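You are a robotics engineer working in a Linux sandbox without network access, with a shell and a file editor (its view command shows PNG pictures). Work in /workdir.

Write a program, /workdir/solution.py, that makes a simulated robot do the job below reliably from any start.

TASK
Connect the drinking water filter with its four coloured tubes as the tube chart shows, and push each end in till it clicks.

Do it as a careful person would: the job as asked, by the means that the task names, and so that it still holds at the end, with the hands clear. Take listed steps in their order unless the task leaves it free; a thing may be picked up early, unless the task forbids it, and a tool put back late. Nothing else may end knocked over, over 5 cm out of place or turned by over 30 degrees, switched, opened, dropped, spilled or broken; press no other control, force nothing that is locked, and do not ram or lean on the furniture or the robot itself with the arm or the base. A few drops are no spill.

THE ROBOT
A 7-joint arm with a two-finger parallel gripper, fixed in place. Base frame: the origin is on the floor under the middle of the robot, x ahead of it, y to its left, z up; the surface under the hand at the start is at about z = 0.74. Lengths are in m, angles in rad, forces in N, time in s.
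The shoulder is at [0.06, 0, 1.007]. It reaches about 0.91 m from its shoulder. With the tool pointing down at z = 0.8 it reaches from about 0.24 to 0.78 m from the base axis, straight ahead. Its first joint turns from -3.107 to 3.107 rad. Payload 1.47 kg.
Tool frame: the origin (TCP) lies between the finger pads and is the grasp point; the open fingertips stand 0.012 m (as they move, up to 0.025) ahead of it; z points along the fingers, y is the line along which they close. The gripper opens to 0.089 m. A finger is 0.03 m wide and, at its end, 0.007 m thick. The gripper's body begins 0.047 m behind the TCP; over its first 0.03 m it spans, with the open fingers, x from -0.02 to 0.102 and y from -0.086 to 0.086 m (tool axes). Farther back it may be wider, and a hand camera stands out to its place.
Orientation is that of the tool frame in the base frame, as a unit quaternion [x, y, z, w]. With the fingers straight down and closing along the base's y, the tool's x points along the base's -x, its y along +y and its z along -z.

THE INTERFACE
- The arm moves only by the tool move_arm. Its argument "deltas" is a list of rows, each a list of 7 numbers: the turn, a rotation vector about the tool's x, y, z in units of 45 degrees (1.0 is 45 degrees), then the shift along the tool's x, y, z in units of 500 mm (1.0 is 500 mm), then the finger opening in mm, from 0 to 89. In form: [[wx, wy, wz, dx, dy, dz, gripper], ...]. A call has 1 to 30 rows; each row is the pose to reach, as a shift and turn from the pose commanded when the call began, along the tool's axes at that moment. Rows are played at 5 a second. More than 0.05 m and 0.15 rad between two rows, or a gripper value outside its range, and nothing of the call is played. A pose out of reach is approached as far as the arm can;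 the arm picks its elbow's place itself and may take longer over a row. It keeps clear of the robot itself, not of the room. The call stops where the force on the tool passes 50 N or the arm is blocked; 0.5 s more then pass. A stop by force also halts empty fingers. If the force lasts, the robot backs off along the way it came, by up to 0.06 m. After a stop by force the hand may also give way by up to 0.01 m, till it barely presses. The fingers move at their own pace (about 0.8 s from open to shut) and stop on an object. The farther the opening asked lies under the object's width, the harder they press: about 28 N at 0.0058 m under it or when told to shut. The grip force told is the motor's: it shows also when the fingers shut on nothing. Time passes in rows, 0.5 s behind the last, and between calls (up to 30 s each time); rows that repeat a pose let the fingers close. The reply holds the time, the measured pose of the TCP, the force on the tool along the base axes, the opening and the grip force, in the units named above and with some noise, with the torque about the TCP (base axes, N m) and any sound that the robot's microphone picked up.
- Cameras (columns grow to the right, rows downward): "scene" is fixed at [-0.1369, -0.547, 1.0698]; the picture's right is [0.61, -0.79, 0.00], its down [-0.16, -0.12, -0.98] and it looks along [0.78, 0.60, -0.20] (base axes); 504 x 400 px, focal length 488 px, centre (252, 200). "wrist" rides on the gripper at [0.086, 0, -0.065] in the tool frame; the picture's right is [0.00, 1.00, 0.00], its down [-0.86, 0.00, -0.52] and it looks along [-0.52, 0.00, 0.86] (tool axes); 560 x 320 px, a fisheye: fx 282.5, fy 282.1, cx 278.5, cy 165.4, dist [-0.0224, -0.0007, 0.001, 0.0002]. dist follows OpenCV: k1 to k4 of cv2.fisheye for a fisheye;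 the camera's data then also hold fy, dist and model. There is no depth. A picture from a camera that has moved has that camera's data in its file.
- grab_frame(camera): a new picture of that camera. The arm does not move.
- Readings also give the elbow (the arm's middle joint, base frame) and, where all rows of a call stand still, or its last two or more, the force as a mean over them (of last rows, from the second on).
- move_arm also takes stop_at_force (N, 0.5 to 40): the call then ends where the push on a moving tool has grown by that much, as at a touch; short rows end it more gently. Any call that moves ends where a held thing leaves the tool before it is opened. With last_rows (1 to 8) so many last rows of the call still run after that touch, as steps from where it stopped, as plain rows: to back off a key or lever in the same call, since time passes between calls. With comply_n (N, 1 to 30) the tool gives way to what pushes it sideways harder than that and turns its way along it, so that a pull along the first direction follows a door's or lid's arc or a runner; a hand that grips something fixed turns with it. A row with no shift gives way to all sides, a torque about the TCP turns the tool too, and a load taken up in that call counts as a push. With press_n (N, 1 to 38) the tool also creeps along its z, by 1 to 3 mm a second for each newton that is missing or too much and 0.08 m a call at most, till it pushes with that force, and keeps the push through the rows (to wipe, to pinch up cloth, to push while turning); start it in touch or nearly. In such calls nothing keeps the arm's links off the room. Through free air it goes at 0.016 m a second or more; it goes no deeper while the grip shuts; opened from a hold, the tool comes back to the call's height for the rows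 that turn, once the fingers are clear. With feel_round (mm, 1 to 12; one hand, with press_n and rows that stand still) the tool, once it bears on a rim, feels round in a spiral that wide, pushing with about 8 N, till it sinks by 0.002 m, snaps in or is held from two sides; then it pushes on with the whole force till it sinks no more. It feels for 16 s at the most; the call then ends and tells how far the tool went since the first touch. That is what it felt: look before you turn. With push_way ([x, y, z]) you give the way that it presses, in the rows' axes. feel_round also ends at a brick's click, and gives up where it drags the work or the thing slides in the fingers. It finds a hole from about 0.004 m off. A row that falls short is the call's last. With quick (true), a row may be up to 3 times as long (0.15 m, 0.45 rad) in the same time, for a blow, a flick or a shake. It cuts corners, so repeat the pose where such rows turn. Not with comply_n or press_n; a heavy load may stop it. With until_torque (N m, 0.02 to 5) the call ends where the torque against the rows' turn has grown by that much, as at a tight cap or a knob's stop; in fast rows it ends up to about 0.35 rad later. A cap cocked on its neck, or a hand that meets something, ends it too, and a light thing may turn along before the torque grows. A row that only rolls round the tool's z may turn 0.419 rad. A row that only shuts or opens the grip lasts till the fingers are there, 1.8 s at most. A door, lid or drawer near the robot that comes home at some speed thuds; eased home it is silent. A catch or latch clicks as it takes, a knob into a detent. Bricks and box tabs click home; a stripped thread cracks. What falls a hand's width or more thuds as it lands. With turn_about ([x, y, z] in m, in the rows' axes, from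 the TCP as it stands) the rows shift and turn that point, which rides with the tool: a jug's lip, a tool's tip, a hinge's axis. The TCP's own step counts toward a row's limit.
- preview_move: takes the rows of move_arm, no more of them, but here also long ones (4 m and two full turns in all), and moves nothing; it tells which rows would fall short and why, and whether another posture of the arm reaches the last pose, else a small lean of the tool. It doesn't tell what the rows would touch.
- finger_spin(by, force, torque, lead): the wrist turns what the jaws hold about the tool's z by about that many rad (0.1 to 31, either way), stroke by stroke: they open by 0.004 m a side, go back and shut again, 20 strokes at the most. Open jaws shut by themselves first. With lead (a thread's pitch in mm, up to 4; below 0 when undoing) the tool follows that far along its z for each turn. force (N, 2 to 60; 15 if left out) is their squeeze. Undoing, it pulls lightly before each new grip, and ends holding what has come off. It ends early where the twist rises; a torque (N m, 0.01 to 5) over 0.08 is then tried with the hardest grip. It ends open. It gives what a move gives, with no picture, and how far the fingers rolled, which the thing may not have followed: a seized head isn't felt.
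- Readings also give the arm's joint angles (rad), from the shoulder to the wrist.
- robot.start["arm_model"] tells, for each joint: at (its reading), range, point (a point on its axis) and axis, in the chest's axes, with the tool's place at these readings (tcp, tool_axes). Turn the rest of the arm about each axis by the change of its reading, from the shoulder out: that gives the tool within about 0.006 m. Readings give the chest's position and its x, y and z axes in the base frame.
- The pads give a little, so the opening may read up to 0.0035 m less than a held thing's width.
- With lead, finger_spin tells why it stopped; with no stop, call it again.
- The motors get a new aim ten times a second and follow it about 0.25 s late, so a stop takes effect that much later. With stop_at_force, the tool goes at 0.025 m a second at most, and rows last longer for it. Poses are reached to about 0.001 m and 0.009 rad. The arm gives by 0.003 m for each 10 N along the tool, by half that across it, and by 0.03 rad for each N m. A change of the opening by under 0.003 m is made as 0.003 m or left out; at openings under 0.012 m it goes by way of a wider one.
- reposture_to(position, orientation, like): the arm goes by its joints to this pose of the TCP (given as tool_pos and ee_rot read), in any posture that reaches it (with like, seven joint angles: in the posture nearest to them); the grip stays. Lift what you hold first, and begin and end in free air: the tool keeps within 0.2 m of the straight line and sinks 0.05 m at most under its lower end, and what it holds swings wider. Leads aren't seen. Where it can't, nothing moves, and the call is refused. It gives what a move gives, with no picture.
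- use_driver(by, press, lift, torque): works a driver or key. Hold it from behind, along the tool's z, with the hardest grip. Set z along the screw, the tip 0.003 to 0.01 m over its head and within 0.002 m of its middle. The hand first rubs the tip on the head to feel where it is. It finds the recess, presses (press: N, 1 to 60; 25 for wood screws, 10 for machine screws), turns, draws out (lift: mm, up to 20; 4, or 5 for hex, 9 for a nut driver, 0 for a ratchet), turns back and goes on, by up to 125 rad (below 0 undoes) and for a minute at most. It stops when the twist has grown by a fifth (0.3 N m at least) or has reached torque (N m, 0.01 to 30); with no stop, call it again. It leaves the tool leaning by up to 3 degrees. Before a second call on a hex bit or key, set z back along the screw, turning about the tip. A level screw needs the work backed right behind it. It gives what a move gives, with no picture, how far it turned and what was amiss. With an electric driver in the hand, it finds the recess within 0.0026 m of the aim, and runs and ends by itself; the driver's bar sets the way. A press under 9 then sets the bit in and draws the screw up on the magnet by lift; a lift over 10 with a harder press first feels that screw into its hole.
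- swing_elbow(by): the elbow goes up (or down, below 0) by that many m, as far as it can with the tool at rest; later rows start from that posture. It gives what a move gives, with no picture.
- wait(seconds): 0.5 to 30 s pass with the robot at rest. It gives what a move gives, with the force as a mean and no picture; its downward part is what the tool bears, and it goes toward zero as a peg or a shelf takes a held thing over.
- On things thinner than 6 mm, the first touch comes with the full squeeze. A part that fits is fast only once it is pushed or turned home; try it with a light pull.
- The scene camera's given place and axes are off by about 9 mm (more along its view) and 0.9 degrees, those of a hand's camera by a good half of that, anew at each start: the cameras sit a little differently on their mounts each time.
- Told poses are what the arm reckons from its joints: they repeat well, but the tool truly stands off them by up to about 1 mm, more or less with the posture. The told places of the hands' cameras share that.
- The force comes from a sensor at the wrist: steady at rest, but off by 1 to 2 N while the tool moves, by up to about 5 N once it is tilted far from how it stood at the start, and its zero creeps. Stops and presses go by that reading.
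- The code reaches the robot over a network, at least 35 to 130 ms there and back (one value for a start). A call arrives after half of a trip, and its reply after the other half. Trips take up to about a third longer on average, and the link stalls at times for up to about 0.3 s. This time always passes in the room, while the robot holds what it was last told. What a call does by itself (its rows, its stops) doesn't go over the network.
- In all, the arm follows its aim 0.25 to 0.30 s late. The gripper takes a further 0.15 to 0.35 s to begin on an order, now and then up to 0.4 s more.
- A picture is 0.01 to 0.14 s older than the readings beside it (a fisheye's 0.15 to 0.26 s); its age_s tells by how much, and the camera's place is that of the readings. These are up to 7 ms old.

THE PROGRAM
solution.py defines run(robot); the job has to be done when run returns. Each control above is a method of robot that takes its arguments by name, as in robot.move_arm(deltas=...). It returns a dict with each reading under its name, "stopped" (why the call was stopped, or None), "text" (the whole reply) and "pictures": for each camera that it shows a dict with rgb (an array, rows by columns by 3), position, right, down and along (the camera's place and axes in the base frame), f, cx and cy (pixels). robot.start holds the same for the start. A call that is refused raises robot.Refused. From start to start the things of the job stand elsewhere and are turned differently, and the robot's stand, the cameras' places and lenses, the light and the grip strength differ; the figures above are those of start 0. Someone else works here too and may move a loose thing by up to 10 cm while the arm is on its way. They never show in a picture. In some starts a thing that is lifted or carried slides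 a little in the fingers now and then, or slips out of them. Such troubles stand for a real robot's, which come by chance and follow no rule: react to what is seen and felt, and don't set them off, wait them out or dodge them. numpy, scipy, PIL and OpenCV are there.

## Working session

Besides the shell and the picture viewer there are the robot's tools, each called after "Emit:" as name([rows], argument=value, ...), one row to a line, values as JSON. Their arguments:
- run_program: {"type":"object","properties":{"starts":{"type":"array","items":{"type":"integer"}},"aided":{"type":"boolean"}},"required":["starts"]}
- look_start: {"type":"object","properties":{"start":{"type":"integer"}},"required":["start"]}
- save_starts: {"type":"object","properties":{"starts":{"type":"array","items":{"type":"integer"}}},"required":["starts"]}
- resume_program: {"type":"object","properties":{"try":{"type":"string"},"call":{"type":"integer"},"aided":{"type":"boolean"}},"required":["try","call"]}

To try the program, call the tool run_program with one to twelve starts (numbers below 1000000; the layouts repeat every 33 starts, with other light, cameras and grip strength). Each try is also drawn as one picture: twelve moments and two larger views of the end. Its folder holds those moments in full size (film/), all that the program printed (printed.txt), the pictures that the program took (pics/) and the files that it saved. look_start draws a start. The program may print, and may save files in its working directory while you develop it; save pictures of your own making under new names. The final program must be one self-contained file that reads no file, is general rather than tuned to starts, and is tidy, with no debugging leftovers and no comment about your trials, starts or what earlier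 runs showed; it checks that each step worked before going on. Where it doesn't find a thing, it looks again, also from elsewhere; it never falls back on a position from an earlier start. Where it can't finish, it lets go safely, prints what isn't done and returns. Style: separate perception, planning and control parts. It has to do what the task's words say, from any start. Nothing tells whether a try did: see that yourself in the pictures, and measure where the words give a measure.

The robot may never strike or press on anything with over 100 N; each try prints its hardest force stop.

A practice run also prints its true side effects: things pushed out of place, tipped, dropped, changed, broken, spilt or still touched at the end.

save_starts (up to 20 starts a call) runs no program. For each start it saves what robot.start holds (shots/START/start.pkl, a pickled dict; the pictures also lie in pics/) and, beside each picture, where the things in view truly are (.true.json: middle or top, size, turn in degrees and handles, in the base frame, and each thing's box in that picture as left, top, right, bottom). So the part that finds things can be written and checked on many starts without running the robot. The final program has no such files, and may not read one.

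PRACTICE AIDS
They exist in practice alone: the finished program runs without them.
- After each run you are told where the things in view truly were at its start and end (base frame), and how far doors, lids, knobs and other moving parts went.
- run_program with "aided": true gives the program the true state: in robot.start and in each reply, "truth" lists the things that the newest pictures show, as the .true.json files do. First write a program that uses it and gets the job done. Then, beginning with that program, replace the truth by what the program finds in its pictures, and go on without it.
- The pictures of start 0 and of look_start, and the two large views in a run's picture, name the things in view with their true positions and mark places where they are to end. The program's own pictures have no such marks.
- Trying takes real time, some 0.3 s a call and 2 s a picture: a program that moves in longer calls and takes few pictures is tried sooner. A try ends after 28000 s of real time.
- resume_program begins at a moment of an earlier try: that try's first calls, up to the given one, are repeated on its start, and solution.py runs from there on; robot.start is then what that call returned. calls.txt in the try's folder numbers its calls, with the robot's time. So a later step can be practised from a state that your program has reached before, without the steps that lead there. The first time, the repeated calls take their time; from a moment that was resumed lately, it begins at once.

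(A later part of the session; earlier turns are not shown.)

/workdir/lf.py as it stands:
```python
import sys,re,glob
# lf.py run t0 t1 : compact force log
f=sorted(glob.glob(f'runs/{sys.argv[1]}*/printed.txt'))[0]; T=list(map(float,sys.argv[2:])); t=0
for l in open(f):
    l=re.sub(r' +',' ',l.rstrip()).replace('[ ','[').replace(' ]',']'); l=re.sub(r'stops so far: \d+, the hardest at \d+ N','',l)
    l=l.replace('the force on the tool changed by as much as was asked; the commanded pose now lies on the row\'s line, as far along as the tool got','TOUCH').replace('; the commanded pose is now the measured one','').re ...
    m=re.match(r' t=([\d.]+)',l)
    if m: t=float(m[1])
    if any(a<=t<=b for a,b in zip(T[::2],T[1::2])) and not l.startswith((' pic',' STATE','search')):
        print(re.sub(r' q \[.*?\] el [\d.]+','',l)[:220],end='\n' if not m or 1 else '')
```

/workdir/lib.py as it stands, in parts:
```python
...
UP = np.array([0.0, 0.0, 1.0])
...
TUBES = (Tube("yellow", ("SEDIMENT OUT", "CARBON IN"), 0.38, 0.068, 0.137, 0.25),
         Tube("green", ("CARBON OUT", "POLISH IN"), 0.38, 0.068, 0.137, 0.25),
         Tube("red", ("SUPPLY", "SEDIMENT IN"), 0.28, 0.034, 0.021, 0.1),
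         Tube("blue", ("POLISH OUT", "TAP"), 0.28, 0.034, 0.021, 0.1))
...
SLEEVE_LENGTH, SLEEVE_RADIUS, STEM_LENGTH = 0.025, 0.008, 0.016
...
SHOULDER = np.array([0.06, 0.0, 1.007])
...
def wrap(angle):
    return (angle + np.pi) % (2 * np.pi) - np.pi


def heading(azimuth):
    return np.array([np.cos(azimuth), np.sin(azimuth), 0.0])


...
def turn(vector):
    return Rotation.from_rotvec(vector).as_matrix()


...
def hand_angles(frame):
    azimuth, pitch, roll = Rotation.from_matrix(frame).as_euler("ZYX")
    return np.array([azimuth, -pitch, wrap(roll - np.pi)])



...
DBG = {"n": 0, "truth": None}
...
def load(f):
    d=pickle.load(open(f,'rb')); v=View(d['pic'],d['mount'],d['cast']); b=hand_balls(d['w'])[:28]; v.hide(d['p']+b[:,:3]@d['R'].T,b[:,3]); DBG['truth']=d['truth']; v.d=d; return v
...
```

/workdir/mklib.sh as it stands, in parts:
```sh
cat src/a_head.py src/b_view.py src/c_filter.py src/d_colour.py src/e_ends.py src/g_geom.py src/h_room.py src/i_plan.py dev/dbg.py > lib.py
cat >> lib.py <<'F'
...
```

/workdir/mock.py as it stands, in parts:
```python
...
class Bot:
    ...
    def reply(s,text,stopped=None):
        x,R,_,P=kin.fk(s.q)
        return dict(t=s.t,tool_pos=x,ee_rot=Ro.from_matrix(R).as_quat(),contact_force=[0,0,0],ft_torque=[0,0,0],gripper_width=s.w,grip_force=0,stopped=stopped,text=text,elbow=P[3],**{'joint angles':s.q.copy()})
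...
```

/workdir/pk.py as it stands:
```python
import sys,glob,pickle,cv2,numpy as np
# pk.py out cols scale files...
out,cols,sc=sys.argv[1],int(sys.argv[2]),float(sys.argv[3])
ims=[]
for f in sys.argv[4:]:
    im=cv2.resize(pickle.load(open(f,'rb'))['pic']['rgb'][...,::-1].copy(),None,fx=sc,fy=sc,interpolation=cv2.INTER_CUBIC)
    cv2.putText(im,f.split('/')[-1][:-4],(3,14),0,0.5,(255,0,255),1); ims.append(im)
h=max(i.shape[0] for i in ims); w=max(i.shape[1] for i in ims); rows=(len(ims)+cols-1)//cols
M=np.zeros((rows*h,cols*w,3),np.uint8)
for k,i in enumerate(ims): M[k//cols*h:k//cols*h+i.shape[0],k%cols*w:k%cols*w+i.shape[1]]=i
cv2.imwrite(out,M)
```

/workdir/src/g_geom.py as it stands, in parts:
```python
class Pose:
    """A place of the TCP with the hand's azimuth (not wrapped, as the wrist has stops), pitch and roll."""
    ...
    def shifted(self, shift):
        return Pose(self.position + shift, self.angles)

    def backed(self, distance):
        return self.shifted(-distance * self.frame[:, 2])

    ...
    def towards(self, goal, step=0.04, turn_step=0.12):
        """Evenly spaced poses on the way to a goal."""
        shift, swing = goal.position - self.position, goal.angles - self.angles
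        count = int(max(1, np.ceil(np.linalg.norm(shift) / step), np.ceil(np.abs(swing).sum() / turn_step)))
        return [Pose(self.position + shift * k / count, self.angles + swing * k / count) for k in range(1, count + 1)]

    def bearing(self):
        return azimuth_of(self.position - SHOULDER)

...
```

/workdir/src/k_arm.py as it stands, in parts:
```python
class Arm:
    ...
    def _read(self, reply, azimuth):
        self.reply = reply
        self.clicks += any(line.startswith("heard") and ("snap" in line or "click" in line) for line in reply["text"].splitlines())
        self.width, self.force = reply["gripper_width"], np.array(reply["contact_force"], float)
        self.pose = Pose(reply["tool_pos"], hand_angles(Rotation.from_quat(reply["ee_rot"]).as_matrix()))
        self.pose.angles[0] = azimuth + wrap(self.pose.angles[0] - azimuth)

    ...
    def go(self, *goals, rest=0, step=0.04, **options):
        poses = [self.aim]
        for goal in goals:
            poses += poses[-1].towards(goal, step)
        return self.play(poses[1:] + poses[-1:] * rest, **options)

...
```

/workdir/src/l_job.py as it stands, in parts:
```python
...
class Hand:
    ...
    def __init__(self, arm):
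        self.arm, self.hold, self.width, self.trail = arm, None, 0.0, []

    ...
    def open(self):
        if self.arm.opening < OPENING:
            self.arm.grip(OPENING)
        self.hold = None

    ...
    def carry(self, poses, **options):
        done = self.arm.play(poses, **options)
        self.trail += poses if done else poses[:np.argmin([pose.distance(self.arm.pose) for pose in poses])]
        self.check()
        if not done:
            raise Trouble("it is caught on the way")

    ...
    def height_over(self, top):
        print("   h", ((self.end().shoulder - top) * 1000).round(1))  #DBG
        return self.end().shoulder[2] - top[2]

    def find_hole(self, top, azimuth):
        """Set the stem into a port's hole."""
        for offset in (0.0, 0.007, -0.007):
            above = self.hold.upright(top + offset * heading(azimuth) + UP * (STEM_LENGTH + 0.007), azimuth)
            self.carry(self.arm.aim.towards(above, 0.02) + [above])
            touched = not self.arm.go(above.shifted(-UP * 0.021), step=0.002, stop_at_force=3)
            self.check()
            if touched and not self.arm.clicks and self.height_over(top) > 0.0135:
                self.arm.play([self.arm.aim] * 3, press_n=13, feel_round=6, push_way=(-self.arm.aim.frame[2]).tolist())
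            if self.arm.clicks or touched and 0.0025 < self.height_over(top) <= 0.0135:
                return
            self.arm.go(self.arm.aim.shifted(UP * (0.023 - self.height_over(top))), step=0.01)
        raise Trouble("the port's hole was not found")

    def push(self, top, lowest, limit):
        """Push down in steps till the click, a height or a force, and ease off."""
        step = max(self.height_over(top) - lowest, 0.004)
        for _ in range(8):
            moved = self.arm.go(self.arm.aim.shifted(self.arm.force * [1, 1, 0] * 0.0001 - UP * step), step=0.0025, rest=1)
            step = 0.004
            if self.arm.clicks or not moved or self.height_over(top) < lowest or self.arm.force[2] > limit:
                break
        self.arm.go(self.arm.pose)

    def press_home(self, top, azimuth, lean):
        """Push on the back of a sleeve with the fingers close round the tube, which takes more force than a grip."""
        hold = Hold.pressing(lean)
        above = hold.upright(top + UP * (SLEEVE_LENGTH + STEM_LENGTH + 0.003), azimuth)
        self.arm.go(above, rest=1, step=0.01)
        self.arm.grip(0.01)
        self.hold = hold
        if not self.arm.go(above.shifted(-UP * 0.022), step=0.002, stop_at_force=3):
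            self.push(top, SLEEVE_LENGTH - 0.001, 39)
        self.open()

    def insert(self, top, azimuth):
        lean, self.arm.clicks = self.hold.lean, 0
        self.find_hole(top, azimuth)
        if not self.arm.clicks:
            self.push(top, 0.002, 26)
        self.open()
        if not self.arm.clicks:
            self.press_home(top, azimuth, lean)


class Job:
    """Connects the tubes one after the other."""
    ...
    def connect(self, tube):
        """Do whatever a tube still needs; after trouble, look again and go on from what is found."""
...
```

```bash
cd /workdir && python3 t17.py; cat kin.py | head -40; cat mock.py
```

```text
370
k [1.0000e+09 1.1420e+03 9.4144e+02 9.1683e+02 2.1158e+03 2.0136e+03 1.0000e+09] [0.3155 0.2208] rms [0.8064 0.739  1.3902] signal [1.425  1.5954 7.0571]
[0.6555 0.0855 0.8445] [157. -48.] cz(r,t,z) [0.25 0.03 0.76] rot/N [ 0.03 -0.98 -0.02] crr,ctt [0.49 0.66] res [ 0.2 -0.2  0.4]
[ 0.744  -0.1759  0.875 ] [-149.  -34.] cz(r,t,z) [ 0.23 -0.04  0.98] rot/N [-0.04 -1.17  0.  ] crr,ctt [0.38 0.68] res [ 0.1 -0.7  1.8]
[0.5848 0.1448 0.8426] [155. -43.] cz(r,t,z) [0.24 0.03 0.71] rot/N [ 0.05 -0.92 -0.01] crr,ctt [0.48 0.62] res [-1.3  0.2 -0.8]
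[ 0.6021 -0.1456  0.8743] [-165.  -40.] cz(r,t,z) [ 0.22 -0.03  0.79] rot/N [ 0.01 -1.   -0.01] crr,ctt [0.43 0.62] res [-0.5 -0.4  0.8]
[ 0.7451 -0.1233  0.8735] [-150.  -36.] cz(r,t,z) [ 0.24 -0.03  0.92] rot/N [ 0.07 -1.09  0.  ] crr,ctt [0.41 0.69] res [ 0.4  0.5 -1.7]
[0.5672 0.1292 0.8486] [165. -46.] cz(r,t,z) [0.21 0.03 0.68] rot/N [-0.13 -0.86 -0.  ] crr,ctt [0.46 0.59] res [-0.8  0.4  0.6]
[0.5148 0.1402 0.8447] [ 90. -40.] cz(r,t,z) [0.19 0.06 0.52] rot/N [ 0.14 -0.6  -0.05] crr,ctt [0.45 0.55] res [ 0.4  0.2 -0.6]
[0.5061 0.1915 0.8699] [119. -46.] cz(r,t,z) [0.18 0.06 0.56] rot/N [ 0.07 -0.72 -0.02] crr,ctt [0.43 0.55] res [ 0.7 -0.   0.4]
[ 0.5265 -0.1359  0.8754] [-142.  -33.] cz(r,t,z) [ 0.22 -0.06  0.7 ] rot/N [-0.11 -0.91 -0.02] crr,ctt [0.44 0.55] res [-0.7  0.5  0.6]
[0.5129 0.19   0.8734] [ 90. -34.] cz(r,t,z) [0.2  0.03 0.58] rot/N [-0.07 -0.7  -0.02] crr,ctt [0.43 0.53] res [-0.  -0.9 -1. ]
[0.5127 0.1896 0.8739] [ 90. -34.] cz(r,t,z) [0.2  0.05 0.58] rot/N [-0.02 -0.7  -0.02] crr,ctt [0.42 0.53] res [ 0.2 -0.1 -1.6]
[0.552  0.2606 0.8439] [103. -55.] cz(r,t,z) [0.15 0.02 0.62] rot/N [-0.02 -0.74 -0.1 ] crr,ctt [0.34 0.54] res [ 0.4 -0.1  0.3]
[0.7003 0.2334 0.876 ] [-127.  -33.] cz(r,t,z) [ 0.24 -0.04  0.96] rot/N [-0.17 -1.17 -0.02] crr,ctt [0.4  0.69] res [ 0.8 -0.8  0.9]
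[ 0.6343 -0.0467  0.8754] [-149.  -35.] cz(r,t,z) [ 0.24 -0.04  0.72] rot/N [-0.12 -0.92 -0.01] crr,ctt [0.49 0.6 ] res [-0.1  0.3 -1.5]
[ 0.6347 -0.0467  0.8763] [-150.  -35.] cz(r,t,z) [ 0.23 -0.03  0.82] rot/N [ 0.01 -1.02 -0.02] crr,ctt [0.44 0.64] res [ 0.5 -0.6  1.1]
[ 0.7088 -0.0389  0.8681] [104. -35.] cz(r,t,z) [0.19 0.05 0.82] rot/N [-0.   -0.97 -0.04] crr,ctt [0.36 0.63] res [-0.3  0.7 -0.6]
[ 0.6353 -0.0458  0.8754] [-150.  -35.] cz(r,t,z) [ 0.23 -0.05  0.72] rot/N [-0.21 -0.91 -0.01] crr,ctt [0.46 0.62] res [-0.2  0.  -0.7]
from lib import *
import re
st=pickle.load(open('shots/4/start.pkl','rb')); M=st['arm_model']; C=np.array(st['chest position'])
AX=unit(np.array(M['axis'])); PT=np.array(M['point'])+C; Q0=np.array(M['at']); LIM=np.array(M['range'])
def fk(q):
    R=np.eye(3); t=np.zeros(3); A=[]; P=[]
    for a,p,d in zip(AX,PT,q-Q0):
        A.append(R@a); P.append(R@p+t); r=cv2.Rodrigues(a*d)[0]; t=R@(p-r@p)+t; R=R@r
    x=R@(np.array(M['tcp'])+C)+t; A=np.array(A); P=np.array(P)
    return x,R@np.array(M['tool_axes']).T,np.vstack([np.cross(A,x-P).T,A.T]),P
def track(q,poses,k=0.0,rest=None,W=np.ones(7),sub=2):
    out=[]
    for pose in poses:
        for i in range(4):
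            x,R,J,P=fk(q); e=np.r_[pose.position-x,cv2.Rodrigues(pose.frame@R.T)[0].ravel()]
            Ji=(W[:,None]*J.T)@np.linalg.inv(J@(W[:,None]*J.T)+1e-5*np.eye(6)); dq=Ji@e*(0.5 if i==0 else 1)
            if k: dq+=(np.eye(7)-Ji@J)@(k*(rest-q))
            q=q+dq
        out.append(q)
    return np.array(out)
def readlog(run):
    L=[]
    for l in open(f'runs/{run}/printed.txt'):
        m=re.match(r'\s+t=([\d.]+) \[(.*?)\] \[(.*?)\].* q \[(.*?)\]',l)
        if m: L.append((float(m[1]),Pose(np.array(m[2].split(),float),np.radians(np.array(m[3].split(),float))),np.array(m[4].split(),float)))
    return L
if __name__=='__main__':
    L=readlog('012_start4')[:62]
    for (t0,p0,q0),(t1,p1,q1) in zip(L,L[1:]):
        if np.abs(q1-q0).max()<0.25: continue
        q=track(q0,[p0]+p0.towards(p1))[-1]
        print(t1,q1,np.round(q-q1,1)+0)
import sys,json,pickle,io,contextlib,time,numpy as np
from scipy.spatial.transform import Rotation as Ro
import solution as S, kin
from solution import *
class Refused(Exception): pass
class Bot:
    Refused=Refused
    def __init__(s,n,log):
        s.st=pickle.load(open(f'shots/{n}/start.pkl','rb')); s.q=np.array(s.st['joint angles']); s.t=0; s.w=0.088; s.log=log; s.calls=0; s.pics=0
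        x,R,_,_=kin.fk(s.q); s.cmd=(x,R); s.start=s.reply(''); s.job=None
    def reply(s,text,stopped=None):
        x,R,_,P=kin.fk(s.q)
        return dict(t=s.t,tool_pos=x,ee_rot=Ro.from_matrix(R).as_quat(),contact_force=[0,0,0],ft_torque=[0,0,0],gripper_width=s.w,grip_force=0,stopped=stopped,text=text,elbow=P[3],**{'joint angles':s.q.copy()})
    def step(s,x,R):
        q=s.q
        for i in range(6):
            p,F,J,_=kin.fk(q); e=np.r_[x-p,cv2.Rodrigues(R@F.T)[0].ravel()]
            if np.abs(e).max()<2e-4: break
            W=np.ones(7)
            for k in range(3):
                dq=(W[:,None]*J.T)@np.linalg.solve(J@(W[:,None]*J.T)+1e-5*np.eye(6),e)*(0.5 if i==0 else 1)
                bad=(q+dq<kin.LIM[:,0])|(q+dq>kin.LIM[:,1])
                if not (bad&(W>0)).any(): break
                W[bad]=0
            q=np.clip(q+dq,kin.LIM[:,0],kin.LIM[:,1])
        s.q=q; p,F,J,P=kin.fk(q)
        return np.linalg.norm(x-p)<0.003 and np.linalg.norm(cv2.Rodrigues(R@F.T)[0])<0.04,P
    def move_arm(s,deltas,stop_at_force=None,**o):
        x0,R0=s.cmd; s.calls+=1; s.t+=0.7; px,pR=x0,R0; poses=[]; text=''
        for r in deltas:
            x=x0+R0@np.array(r[3:6])*0.5; R=R0@turn(np.array(r[:3])*np.pi/4)
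            d=np.linalg.norm(x-px); assert d<0.0501 and np.linalg.norm(cv2.Rodrigues(R@pR.T)[0])<0.151,('row too long',d)
            s.t+=max(0.2,d/0.025 if stop_at_force else 0); ok,P=s.step(x,R); px,pR=x,R; poses.append(Pose(x,hand_angles(R)))
            s.log.posture(s.q,P)
            if not ok:
                text='out of reach'; s.log.note('OOR q %s'%s.q.round(1)); px,pR=kin.fk(s.q)[:2]; break
        s.cmd=(px,pR); s.w=(0.006 if 'piece' in where(9) else 0.0167 if s.w>0.02 else s.w) if r[6]==0 else r[6]/1000; s.log.path(poses)
        return s.reply(text)
    def reposture_to(s,position,orientation,like):
        q0=s.q; s.q=np.array(like); x,R=np.array(position),Ro.from_quat(orientation).as_matrix(); p,F,_,_=kin.fk(s.q)
        for k in np.linspace(0.1,1,10): s.step(p+(x-p)*k,turn(cv2.Rodrigues(R@F.T)[0].ravel()*k)@F)
        s.cmd=(x,R); s.t+=1+np.abs(s.q-q0).max()/0.8; s.calls+=1; s.log.reps+=1
        return s.reply('')
def where(k=2):
    f=sys._getframe(1); n=[]
    while f:
        if f.f_code.co_filename.endswith('solution.py') and f.f_code.co_name not in('play','go','carry','look_from','<listcomp>','run','connect','connect_all','grip'): n.append(f.f_code.co_name)
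        f=f.f_back
    return '/'.join(n[::-1][:k])
class Log:
    def __init__(s): s.notes={}; s.reps=0; s.job=None; s.tube=''
    def note(s,t,key=None,val=0):
        k=(s.tube,where(),key or t[:3])
        if k not in s.notes or val>s.notes[k][0]: s.notes[k]=(val,t)
    def posture(s,q,P):
        m=np.minimum(q-kin.LIM[:,0],kin.LIM[:,1]-q)
        if m.min()<0.02: s.note('limit q%d'%(m.argmin()+1))
        if P[3][2]<1.0: s.note('elbow %.2f'%P[3][2],val=-P[3][2])
    def path(s,poses):
        j=s.job
        if not j or not j.scene: return
        w=where(); own=next((t for t in TUBES if t.colour==s.tube),None)
        room=j.scene.room(without=own if j.arm.opening==0 or 'insert' in w else None); so,sf=room.gaps(poses)
        if so[:,PADS:].min()<0.002 or so.min()<-0.003 and 'take' not in w: s.note('solid %.0f'%(so.min()*1000),val=-so.min())
        if sf.min()<-0.002 and 'first/take' not in w and 'move_tube' not in w and 'first/lift' not in w: s.note('soft %.0f ball %d'%(sf.min()*1000,sf.min(0).argmin()),'soft',val=-sf.min())
def trial(n,seed=0,verbose=False):
    rng=np.random.default_rng(seed*100+n); log=Log(); bot=Bot(n,log); T={}
    for c in('scene','wrist'):
        for t in json.load(open(f'shots/{n}/pics/000_{c}.true.json'))['things']: T[(t['name'],tuple(t['centre']))]=t
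    T=list(T.values()); f=[t for t in T if 'filter' in t['name']]
    if not f: return
    F=Filter([*f[0]['centre'][:2],0.8163,np.radians(f[0]['yaw']+90)])
    ends={t.colour:[End(np.r_[e['centre'][:2],0.7474]+heading(np.radians(e['yaw']-90))*0.0054,heading(np.radians(e['yaw']-90)),0.85) for e in T if e['name']==t.colour+' tube end'] for t in TUBES}
    job=Job(bot); log.job=job
    class V: 
        def __init__(s): s.place=job.arm.pose.at(CAMERA_AT)
    def look(self): bot.pics+=1; return V()
    Eyes.look=look; S.search_filter=lambda v:F; S.calibrate=lambda v,r:(np.zeros(6),F); S.white_balance=lambda v,f:1
    S.likely_places=lambda v,c,r,a:[np.mean([e.middle for e in ends[c]],0)]
    def note(self,views):
        for t in TUBES:
            if not self.plugs(t): self.lying[t]=np.concatenate([arch(*ends[t.colour],t.length)+rng.normal(size=3)*[.001,.001,0] for _ in range(4)]+[np.linspace(e.shoulder,e.shoulder-0.03*e.axis,8) for e in ends[t.colour]])
    Scene.note=note
    def find(views,c,a):
        t=next(t for t in TUBES if t.colour==c)
        if job.scene.plugs(t):
            p=job.scene.plugs(t)[0]; h=job.scene.hanging[t]; e=hanging_end(t,p.shoulder,azimuth_of(h.shoulder-p.shoulder)+rng.normal()*0.25,job.scene.room()); e.match=0.85; return [e]
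        return ends[c]
    S.find_ends=find; S.fit_end=lambda v,e,c,l=None:e; S.overlap=lambda e,p:1; S.patch_of=lambda *a:0; S.colour_near=lambda *a:0; S.plug_height=lambda *a:0.0; S.refit_filter=lambda v,g,r:(F,5); S.search_filter=lambda v,z=0:F
    S.dbg_end=S.dbg_move=S.dbg_state=lambda *a,**k:0; Job.dbg_held=lambda *a:0; S.fit_held=lambda v,c,e,a:e
    Job.aim_at=lambda self,port,view:F.port(port)
    def find_hole(self,top,az): self.arm.go(self.hold.upright(top+UP*0.02,az),self.hold.upright(top,az)); bot.t+=10; self.arm.clicks=1
    Hand.find_hole=find_hole
    def lay(self,tube,room):
        h=self.hand.hold; ORIG['lay'](self,tube,room); e=h.end(self.arm.pose); e=End(np.r_[e.shoulder[:2],0.7474],e.axis*[1,1,0],0.85)
        ends[tube.colour]=[e,End(e.shoulder+np.cross(UP,e.axis)*0.044*rng.choice([-1,1]),e.axis,0.85)]
    Job.lay_down=lay
    def connect(self,tube): log.tube=tube.colour; print('\n   ',tube.colour[0],end=' '); ORIG['connect'](self,tube)
    Job.connect=connect
    out=io.StringIO(); t0=time.time()
    with contextlib.redirect_stdout(out): job.run(); job.park()
    print('==',n,'F',F.pose[:2],'t %.0f calls %d pics %d reps %d done %d cpu %.0f'%(bot.t,bot.calls,bot.pics,log.reps,len(job.scene.plugged),time.time()-t0))
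    txt=out.getvalue()
    if verbose:
        import re
        txt=re.sub(r' (areas|PLUGGED).*\n','',txt); print(re.sub(' +',' ',txt.replace('\n   ','@').replace('\n',' |')).replace('@','\n  ').strip('\n'))
    else:
        for l in txt.split('\n'):
            if 'tube:' in l or ' move' in l: print('   ',l.strip())
    for k,(v,t) in log.notes.items(): print('    !',k[0],k[1],t)
ORIG=dict(lay=Job.lay_down,connect=Job.connect)
if __name__=='__main__':
    for n in sys.argv[2:]: trial(int(n),verbose=sys.argv[1]=='v')
```

```bash
cd /workdir && python3 pk.py viz/a.png 3 1.0 runs/015_start12/0{67,68,69,70,73,74}_*.pkl && python3 - <<'E'
import pickle,glob
for n in (67,68,69,70,72,73,74):
    d=pickle.load(open(glob.glob(f'runs/015_start12/{n:03d}_*')[0],'rb'))
    print(n,d['p'],[(t['name'],t['centre'],t.get('yaw')) for t in d['truth'] if 'filter' in t['name']])
E
```

```text
67 [0.7365 0.1144 0.927 ] [('drinking water filter', [0.675, -0.049, 0.778], -90.0)]
68 [0.5459 0.2341 0.8563] [('drinking water filter', [0.65, 0.01, 0.784], -80.0)]
69 [0.5074 0.1728 0.8417] [('drinking water filter', [0.646, -0.017, 0.778], -76.0)]
70 [0.5441 0.2475 0.8077] [('drinking water filter', [0.658, -0.007, 0.778], -80.0)]
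72 [0.5849 0.2565 1.0804] [('drinking water filter', [0.658, -0.007, 0.778], -80.0)]
73 [ 0.5954 -0.1752  0.9684] [('drinking water filter', [0.658, -0.007, 0.778], -80.0)]
74 [0.591  0.0372 1.0686] [('drinking water filter', [0.658, -0.007, 0.778], -80.0)]
```

View /workdir/viz/a.png

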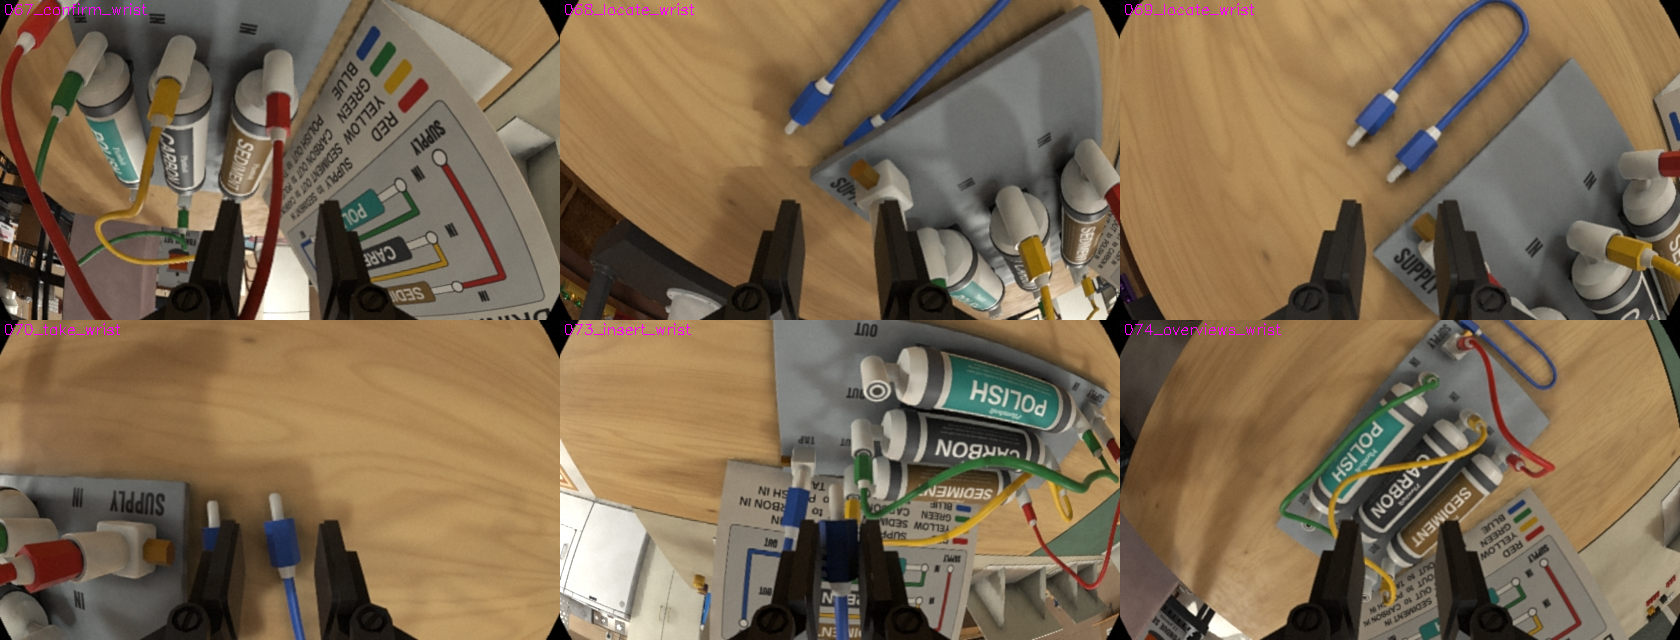

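```bash
cd /workdir && cat > mom.py <<'E'
import sys,re,glob,numpy as np
for f in sorted(sum((glob.glob(f'runs/{a}*/printed.txt') for a in sys.argv[1:]),[])):
    print('==',f); hist=[]; name=''
    for l in open(f):
        m=re.match(r'\s+t=([\d.]+) \[(.*?)\] \[(.*?)\] err \[(.*?)\] F \[(.*?)\] T \[(.*?)\] w ([\d.]+)',l)
        g=lambda s:np.array(s.replace(',',' ').split(),float)
        if m: hist.append((g(m[2]),g(m[3]),g(m[5]),g(m[6]),float(m[7]),'snap' in l,'stopped' in l))
        elif l.startswith(' aim'): hist=[]
        elif 'PLUGGED' in l: name=' '.join(l.split()[1:4])
        elif 'END plug' in l:
            top=g(re.search(r'\[(.*?)\]',l)[1])
            if hist and 0.0125<hist[0][4]<0.02:
                F0,T0=hist[0][2:4]; s=''; b=np.arctan2(top[1],top[0]-0.06); R=np.array([[np.cos(b),np.sin(b),0],[-np.sin(b),np.cos(b),0],[0,0,1]])
                for p,a,F,T,w,c,st in hist[1:]:
                    if not 0.0125<w<0.02: break
                    if (F-F0)[2]>4:
                        M=R@(T-T0+np.cross(p-top,F-F0)); Fr=R@(F-F0)
                        s+=' %.0f(%.0f,%.0f|%.0f,%.0f)%s'%(Fr[2],Fr[0],Fr[1],M[0]*100,M[1]*100,'*' if c else '')
                print(name[:22].ljust(22),hist[1][1][:2],s)
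            hist=[]
E
python3 mom.py 015; python3 lf.py 015_start1/ 66 80 2>/dev/null | cut -c1-170;  grep -n "t=6[5-9]\.\|t=7[0-5]\." runs/015_start1/printed.txt | cut -c1-200 | head -14
```

```text
== runs/015_start1/printed.txt
yellow CARBON IN       [165. -45.]  13(-4,-1|5,-4) 12(-2,-1|2,-6) 20(-7,-1|-1,-6) 24(-7,-0|-10,-15) 27(-7,-1|0,-8)
green POLISH IN        [ 90. -39.]  8(-3,0|1,1) 14(-5,-0|1,-0) 20(-5,-0|2,1) 20(-5,-0|3,1)*
green CARBON OUT       [-83. -31.]  8(-2,-0|-2,-3) 15(-5,0|-3,-4) 19(-4,0|-1,-2) 19(-4,1|-5,4)*
red SEDIMENT IN        [-112.  -32.]  6(-1,1|0,-2) 13(-5,1|-3,2) 18(-7,1|-4,3) 23(-8,1|3,-6) 26(-8,2|6,-2) 28(-7,2|-3,4)
red SUPPLY 0           [120. -45.]  8(-2,0|1,-1) 15(-5,-1|1,-2) 22(-8,-0|0,-3) 28(-8,-2|2,1)
blue TAP 1             [ 83. -39.]  6(-3,-0|4,-2) 11(-6,0|5,1) 16(-7,1|5,2) 20(-7,1|6,0) 19(-6,0|0,-3)*
blue POLISH OUT        [-142.  -32.]  8(-4,1|-4,-2) 15(-6,2|-0,-7) 21(-7,3|1,-8) 27(-9,3|5,-16)
== runs/015_start10/printed.txt
yellow CARBON IN       [172. -39.]  6(-2,-1|-1,8) 11(-5,-2|-2,8) 14(-5,-2|-0,9) 18(-6,-1|-4,2) 24(-8,-1|-5,-4) 25(-8,-2|-6,-6)
yellow SEDIMENT OUT    [-97. -32.]  6(-2,-1|8,1) 11(-4,-1|8,-1) 16(-5,-0|9,0) 20(-7,0|8,2) 19(-5,-0|3,4)*
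green POLISH IN        [105. -53.]  8(3,-2|-7,0) 7(-3,0|1,-1) 14(-4,0|-1,4) 19(-4,1|-1,5) 19(-4,0|-2,10)*
green CARBON OUT       [165. -32.]  7(-1,-0|-3,1) 13(-4,-0|-5,0) 18(-4,-0|-7,3) 24(-7,-1|-7,-5) 28(-9,-1|-3,-14)
red SEDIMENT IN        [-127.  -32.]  12(-4,-0|11,23) 15(-5,-0|15,17) 15(-2,-0|31,49) 19(-4,0|28,53) 24(-5,0|36,59) 29(-8,0|43,65)
blue POLISH OUT        [-150.  -39.]  7(-2,-0|-1,-2) 12(-4,0|2,-1) 18(-6,1|2,-4) 23(-8,0|-0,-3) 28(-10,2|0,-12)
red SEDIMENT IN        [-150.  -31.]  8(-6,-6|7,12) 16(-10,-4|10,22) 18(-8,-4|14,30) 18(-5,-4|30,61) 22(-9,-4|27,63) 26(-10,-4|29,67) 8(-4,-5|17,54)
blue TAP 1             [-128.  -52.]  10(-4,-1|-3,-5) 10(-2,1|-4,-3) 14(-3,0|-4,-5) 18(-5,-0|-5,-4) 22(-6,-0|-7,-3) 20(-3,1|-7,-3)*
== runs/015_start12/printed.txt
yellow CARBON IN       [157. -45.]  7(-3,-1|4,8) 13(-6,-1|2,5) 18(-6,-1|0,0) 21(-7,-1|-1,-1) 25(-9,-1|-1,-9) 27(-6,-1|-1,-4)
yellow SEDIMENT OUT    [-150.  -32.]  6(-4,0|-4,7) 11(-7,1|-4,8) 14(-7,1|-4,8) 16(-6,1|-4,10) 21(-8,1|-3,12) 23(-6,2|-2,9) 28(-8,2|-2,12)
green POLISH IN        [ 91. -38.]  8(-3,0|0,1) 15(-6,0|-1,2) 20(-6,0|2,4) 19(-4,0|4,3)*
green CARBON OUT       [-112.  -39.]  9(-3,-0|-1,2) 14(-6,0|-3,3) 20(-6,0|-10,5) 24(-8,0|-10,5) 28(-8,1|-12,6)
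red SUPPLY 1           [158. -39.]  7(-4,-0|-1,2) 14(-7,-0|-3,2) 18(-7,-1|-1,1) 23(-8,-2|-1,-2) 27(-8,-2|-2,-6)
red SEDIMENT IN        [105. -32.]  8(-3,-1|15,12) 13(-6,-0|17,15) 17(-6,-0|18,14) 22(-9,0|14,13) 27(-9,-1|18,12)
blue POLISH OUT        [-165.  -39.]  6(-1,1|-2,1) 12(-4,1|-2,0) 17(-6,1|-0,-4) 22(-8,1|1,-8) 26(-8,1|5,-14) 27(-5,1|4,-5)
58:   t=65.4 [0.5671 0.129  0.8412] [165 -47   0] err [ 0.  -0.1 -0.1] F [1.9, 0.1, 2.0] T [0.04, 0.41, -0.09] w 0.0307 q [-0.2  0.2  0.6  2.3 -1.9  0.5 -0.9] el 1.28
59:   t=67.3 [0.5772 0.1257 0.8851] [165 -45   0] err [ 0.6 -0.4 -0.8] F [1.3, 0.1, 0.3] T [0.02, 0.42, -0.09] w 0.0304 q [-0.3  0.1  0.5  2.3 -1.6  0.4 -1.2] el 1.29
60:   t=69.1 [0.5769 0.1256 0.8865] [165 -45   0] err [ 0.3 -0.5  0.6] F [1.7, -0.4, 2.7] T [0.0, 0.35, -0.05] w 0.01 q [-0.3  0.1  0.5  2.3 -1.6  0.4 -1.2] el 1.29
61:   t=70.6 [0.5772 0.1262 0.884 ] [165 -45   0] err [ 0.6  0.1 20.1] F [1.5, -0.5, 2.3] T [0.03, 0.34, -0.05] w 0.01 q [-0.3  0.1  0.5  2.3 -1.6  0.4 -1.1] el 1.29 stopped in row 4: the force on the
63:   t=73.0 [0.5774 0.1269 0.8758] [165 -46   0] err [0.  0.8 9.9] F [-4.5, -1.2, 20.3] T [-0.15, 0.4, -0.11] w 0.01 q [-0.2  0.2  0.5  2.3 -1.7  0.5 -1.1] el 1.29
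65:   t=74.3 [0.5774 0.1271 0.8756] [165 -46   0] err [ 0.5  1.1 13.7] F [-4.8, -1.4, 26.2] T [-0.2, 0.38, -0.09] w 0.01 q [-0.2  0.2  0.5  2.3 -1.7  0.5 -1.1] el 1.29
67:   t=75.5 [0.5774 0.1271 0.8755] [165 -46   0] err [ 1.   1.2 17.6] F [-7.8, -2.3, 33.3] T [-0.31, 0.43, -0.14] w 0.01 q [-0.2  0.2  0.5  2.3 -1.7  0.5 -1.1] el 1.29
```

```bash
cd /workdir && cp -r src src_v3 && ls dev && cat build.sh && python3 - <<'E'
import re
p='src/k_arm.py'; s=open(p).read()
s=s.replace('''        self.width, self.force = reply["gripper_width"], np.array(reply["contact_force"], float)
''','''        self.width = reply["gripper_width"]
        self.wrench = np.array([reply["contact_force"], reply["ft_torque"]], float)
''')
open(p,'w').write(s)
E
grep -n "arm.force\|\.force" src/*.py dev/*.py; grep -m3 -n "mean force" -r runs/001*/printed.txt runs/00[2-5]*/printed.txt | head; head -30 runs/015_start1/calls.txt | cut -c1-200
```

```text
arm2.py
base.py
cam.py
common.py
dbg.py
e1.py
e2.py
e3.py
e4.py
e5.py
e6.py
#!/bin/sh
# build.sh [extra.py] : development build
cat src/[a-k]_*.py dev/dbg.py src/l_job.py $1 > solution.py
src/l_job.py:132:            moved = self.arm.go(self.arm.aim.shifted(self.arm.force * [1, 1, 0] * 0.0001 - UP * step), step=0.0025, rest=1)
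src/l_job.py:134:            if self.arm.clicks or not moved or self.height_over(top) < lowest or self.arm.force[2] > limit:
dev/common.py:33:        a.go(a.aim.shifted(-UP*0.005+a.force*[1,1,0]*0.0001),step=0.0025,rest=1)
dev/common.py:35:        if h[2]<2 and a.force[2]>20 or a.force[2]>40: break
dev/e6.py:23:        a.go(a.aim.shifted(a.force*[1,1,0]*0.0001-UP*0.003),step=0.0015,rest=1)
dev/e6.py:24:        if j.height_over(P)<0 or a.force[2]>44: break
dev/e6.py:31:            a.go(a.aim.shifted(a.force*[1,1,0]*0.0001-UP*0.005),step=0.0025,rest=1)
dev/e6.py:32:            if j.height_over(P)<0.01 or a.force[2]>36: break
runs/004_start4/printed.txt:26:mean force: [-0.15, -0.02, 0.06]
1 2.4 s move_arm
2 2.5 s grab_frame
3 5.8 s move_arm
4 5.9 s grab_frame
5 10.2 s move_arm
6 10.3 s grab_frame
7 13.1 s move_arm
8 13.2 s grab_frame
9 16.1 s move_arm
10 16.2 s grab_frame
11 20.5 s move_arm
12 20.6 s grab_frame
13 23.7 s move_arm
14 23.8 s grab_frame
15 26.3 s move_arm
16 26.4 s grab_frame
17 29.7 s move_arm
18 29.9 s grab_frame
19 32.4 s move_arm
20 34.4 s move_arm
21 34.7 s grab_frame
22 48.3 s move_arm
23 48.4 s grab_frame
24 51.4 s move_arm
25 51.5 s grab_frame
26 53.6 s move_arm
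27 55.9 s move_arm
28 57.8 s move_arm
29 59.0 s move_arm
30 60.2 s move_armgrep: runs/001*/printed.txt: No such file or directory
```

```bash
cd /workdir && python3 - <<'E'
p='src/g_geom.py'; s=open(p).read()
s=s.replace('''    def backed(self, distance):''','''    def turned(self, vector, about):
        angles = hand_angles(turn(vector) @ self.frame)
        angles[0] = self.angles[0] + wrap(angles[0] - self.angles[0])
        return Pose(about + turn(vector) @ (self.position - about), angles)

    def backed(self, distance):''')
open(p,'w').write(s)
p='src/l_job.py'; s=open(p).read()
a=s.index('    def push(self, top, lowest, limit):'); b=s.index('    def press_home')
s=s[:a]+'''    def load(self, point):
        """The force on the hand, and its moment about a point."""
        force, torque = self.arm.wrench - self.unloaded
        return force, torque + np.cross(self.arm.pose.position - point, force)

    def push(self, top, lowest, limit):
        """Push down ever harder till the click, a height or a force, and ease off."""
        stem = top - UP * 0.005
        for _ in range(20):
            force, moment = self.load(stem)
            print("   push %.1f" % (self.height_over(top) * 1000), force.round(1), moment.round(2), np.degrees(self.arm.pose.angles).round(1))  #DBG
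            if self.arm.clicks or self.height_over(top) < lowest or force[2] > limit:
                break
            extra = 0.0 if np.hypot(*force[:2]) > 3 else 3.0
            if not self.arm.go(straight_push(self.arm.aim, stem, force, moment, extra), step=0.0025, rest=1):
                break
        if not self.arm.clicks:  #DBG
            for a in (0.15, -0.3, 0.15):  #DBG
                self.arm.go(self.arm.aim.turned(UP * a, stem), rest=1)  #DBG
                print("   twist %.1f" % (self.height_over(top) * 1000), *[x.round(2) for x in self.load(stem)], self.arm.clicks)  #DBG
                if self.arm.clicks: break  #DBG
        self.arm.go(self.arm.pose)

'''+s[b:]
s=s.replace('''            self.carry(self.arm.aim.towards(above, 0.02) + [above])
''','''            self.carry(self.arm.aim.towards(above, 0.02) + [above] * 2)
            self.unloaded = self.arm.wrench
''')
s=s.replace('''        self.hold = hold
        if not''','''        self.hold, self.unloaded = hold, self.arm.wrench
        if not''')
s=s.replace("self.push(top, SLEEVE_LENGTH - 0.001, 39)","self.push(top, SLEEVE_LENGTH - 0.001, 34)").replace("self.push(top, 0.002, 26)","self.push(top, 0.002, 34)")
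s=s.replace("self.arm, self.hold, self.width, self.trail = arm, None, 0.0, []","self.arm, self.hold, self.width, self.trail, self.unloaded = arm, None, 0.0, [], arm.wrench")
open(p,'w').write(s)
p='src/i_plan.py'; s=open(p).read()
s+='''

def straight_push(aim, stem, force, moment, extra):
    """The next aim of a push on a stem: it yields to what would jam the stem, and presses down by `extra` more.

    The loaded arm bends up and outwards, which is made up for in advance.
    """
    out, reach = heading(aim.bearing()), np.linalg.norm((aim.position - SHOULDER)[:2])
    bending = 0.03 * np.cross(stem - aim.position, UP) - 0.0016 * reach * np.cross(UP, out)
    shift = 0.00045 * force * [1, 1, 0] - extra * (0.00026 * out + 0.00135 * reach * UP)
    return aim.turned(0.04 * moment * [1, 1, 0] - extra * bending, stem).shifted(shift)
'''
open(p,'w').write(s)
E
cat > dev/e7.py <<'E'
def run(robot):
    job = Job(robot)
    def one(self):
        global ATTEMPTS
        ATTEMPTS = 2
        self.connect(TUBES[0])
    Job.connect_all = one
    job.run()
    for _ in range(25): print()
E
sh build.sh dev/e7.py
```

```text
(no output)
```

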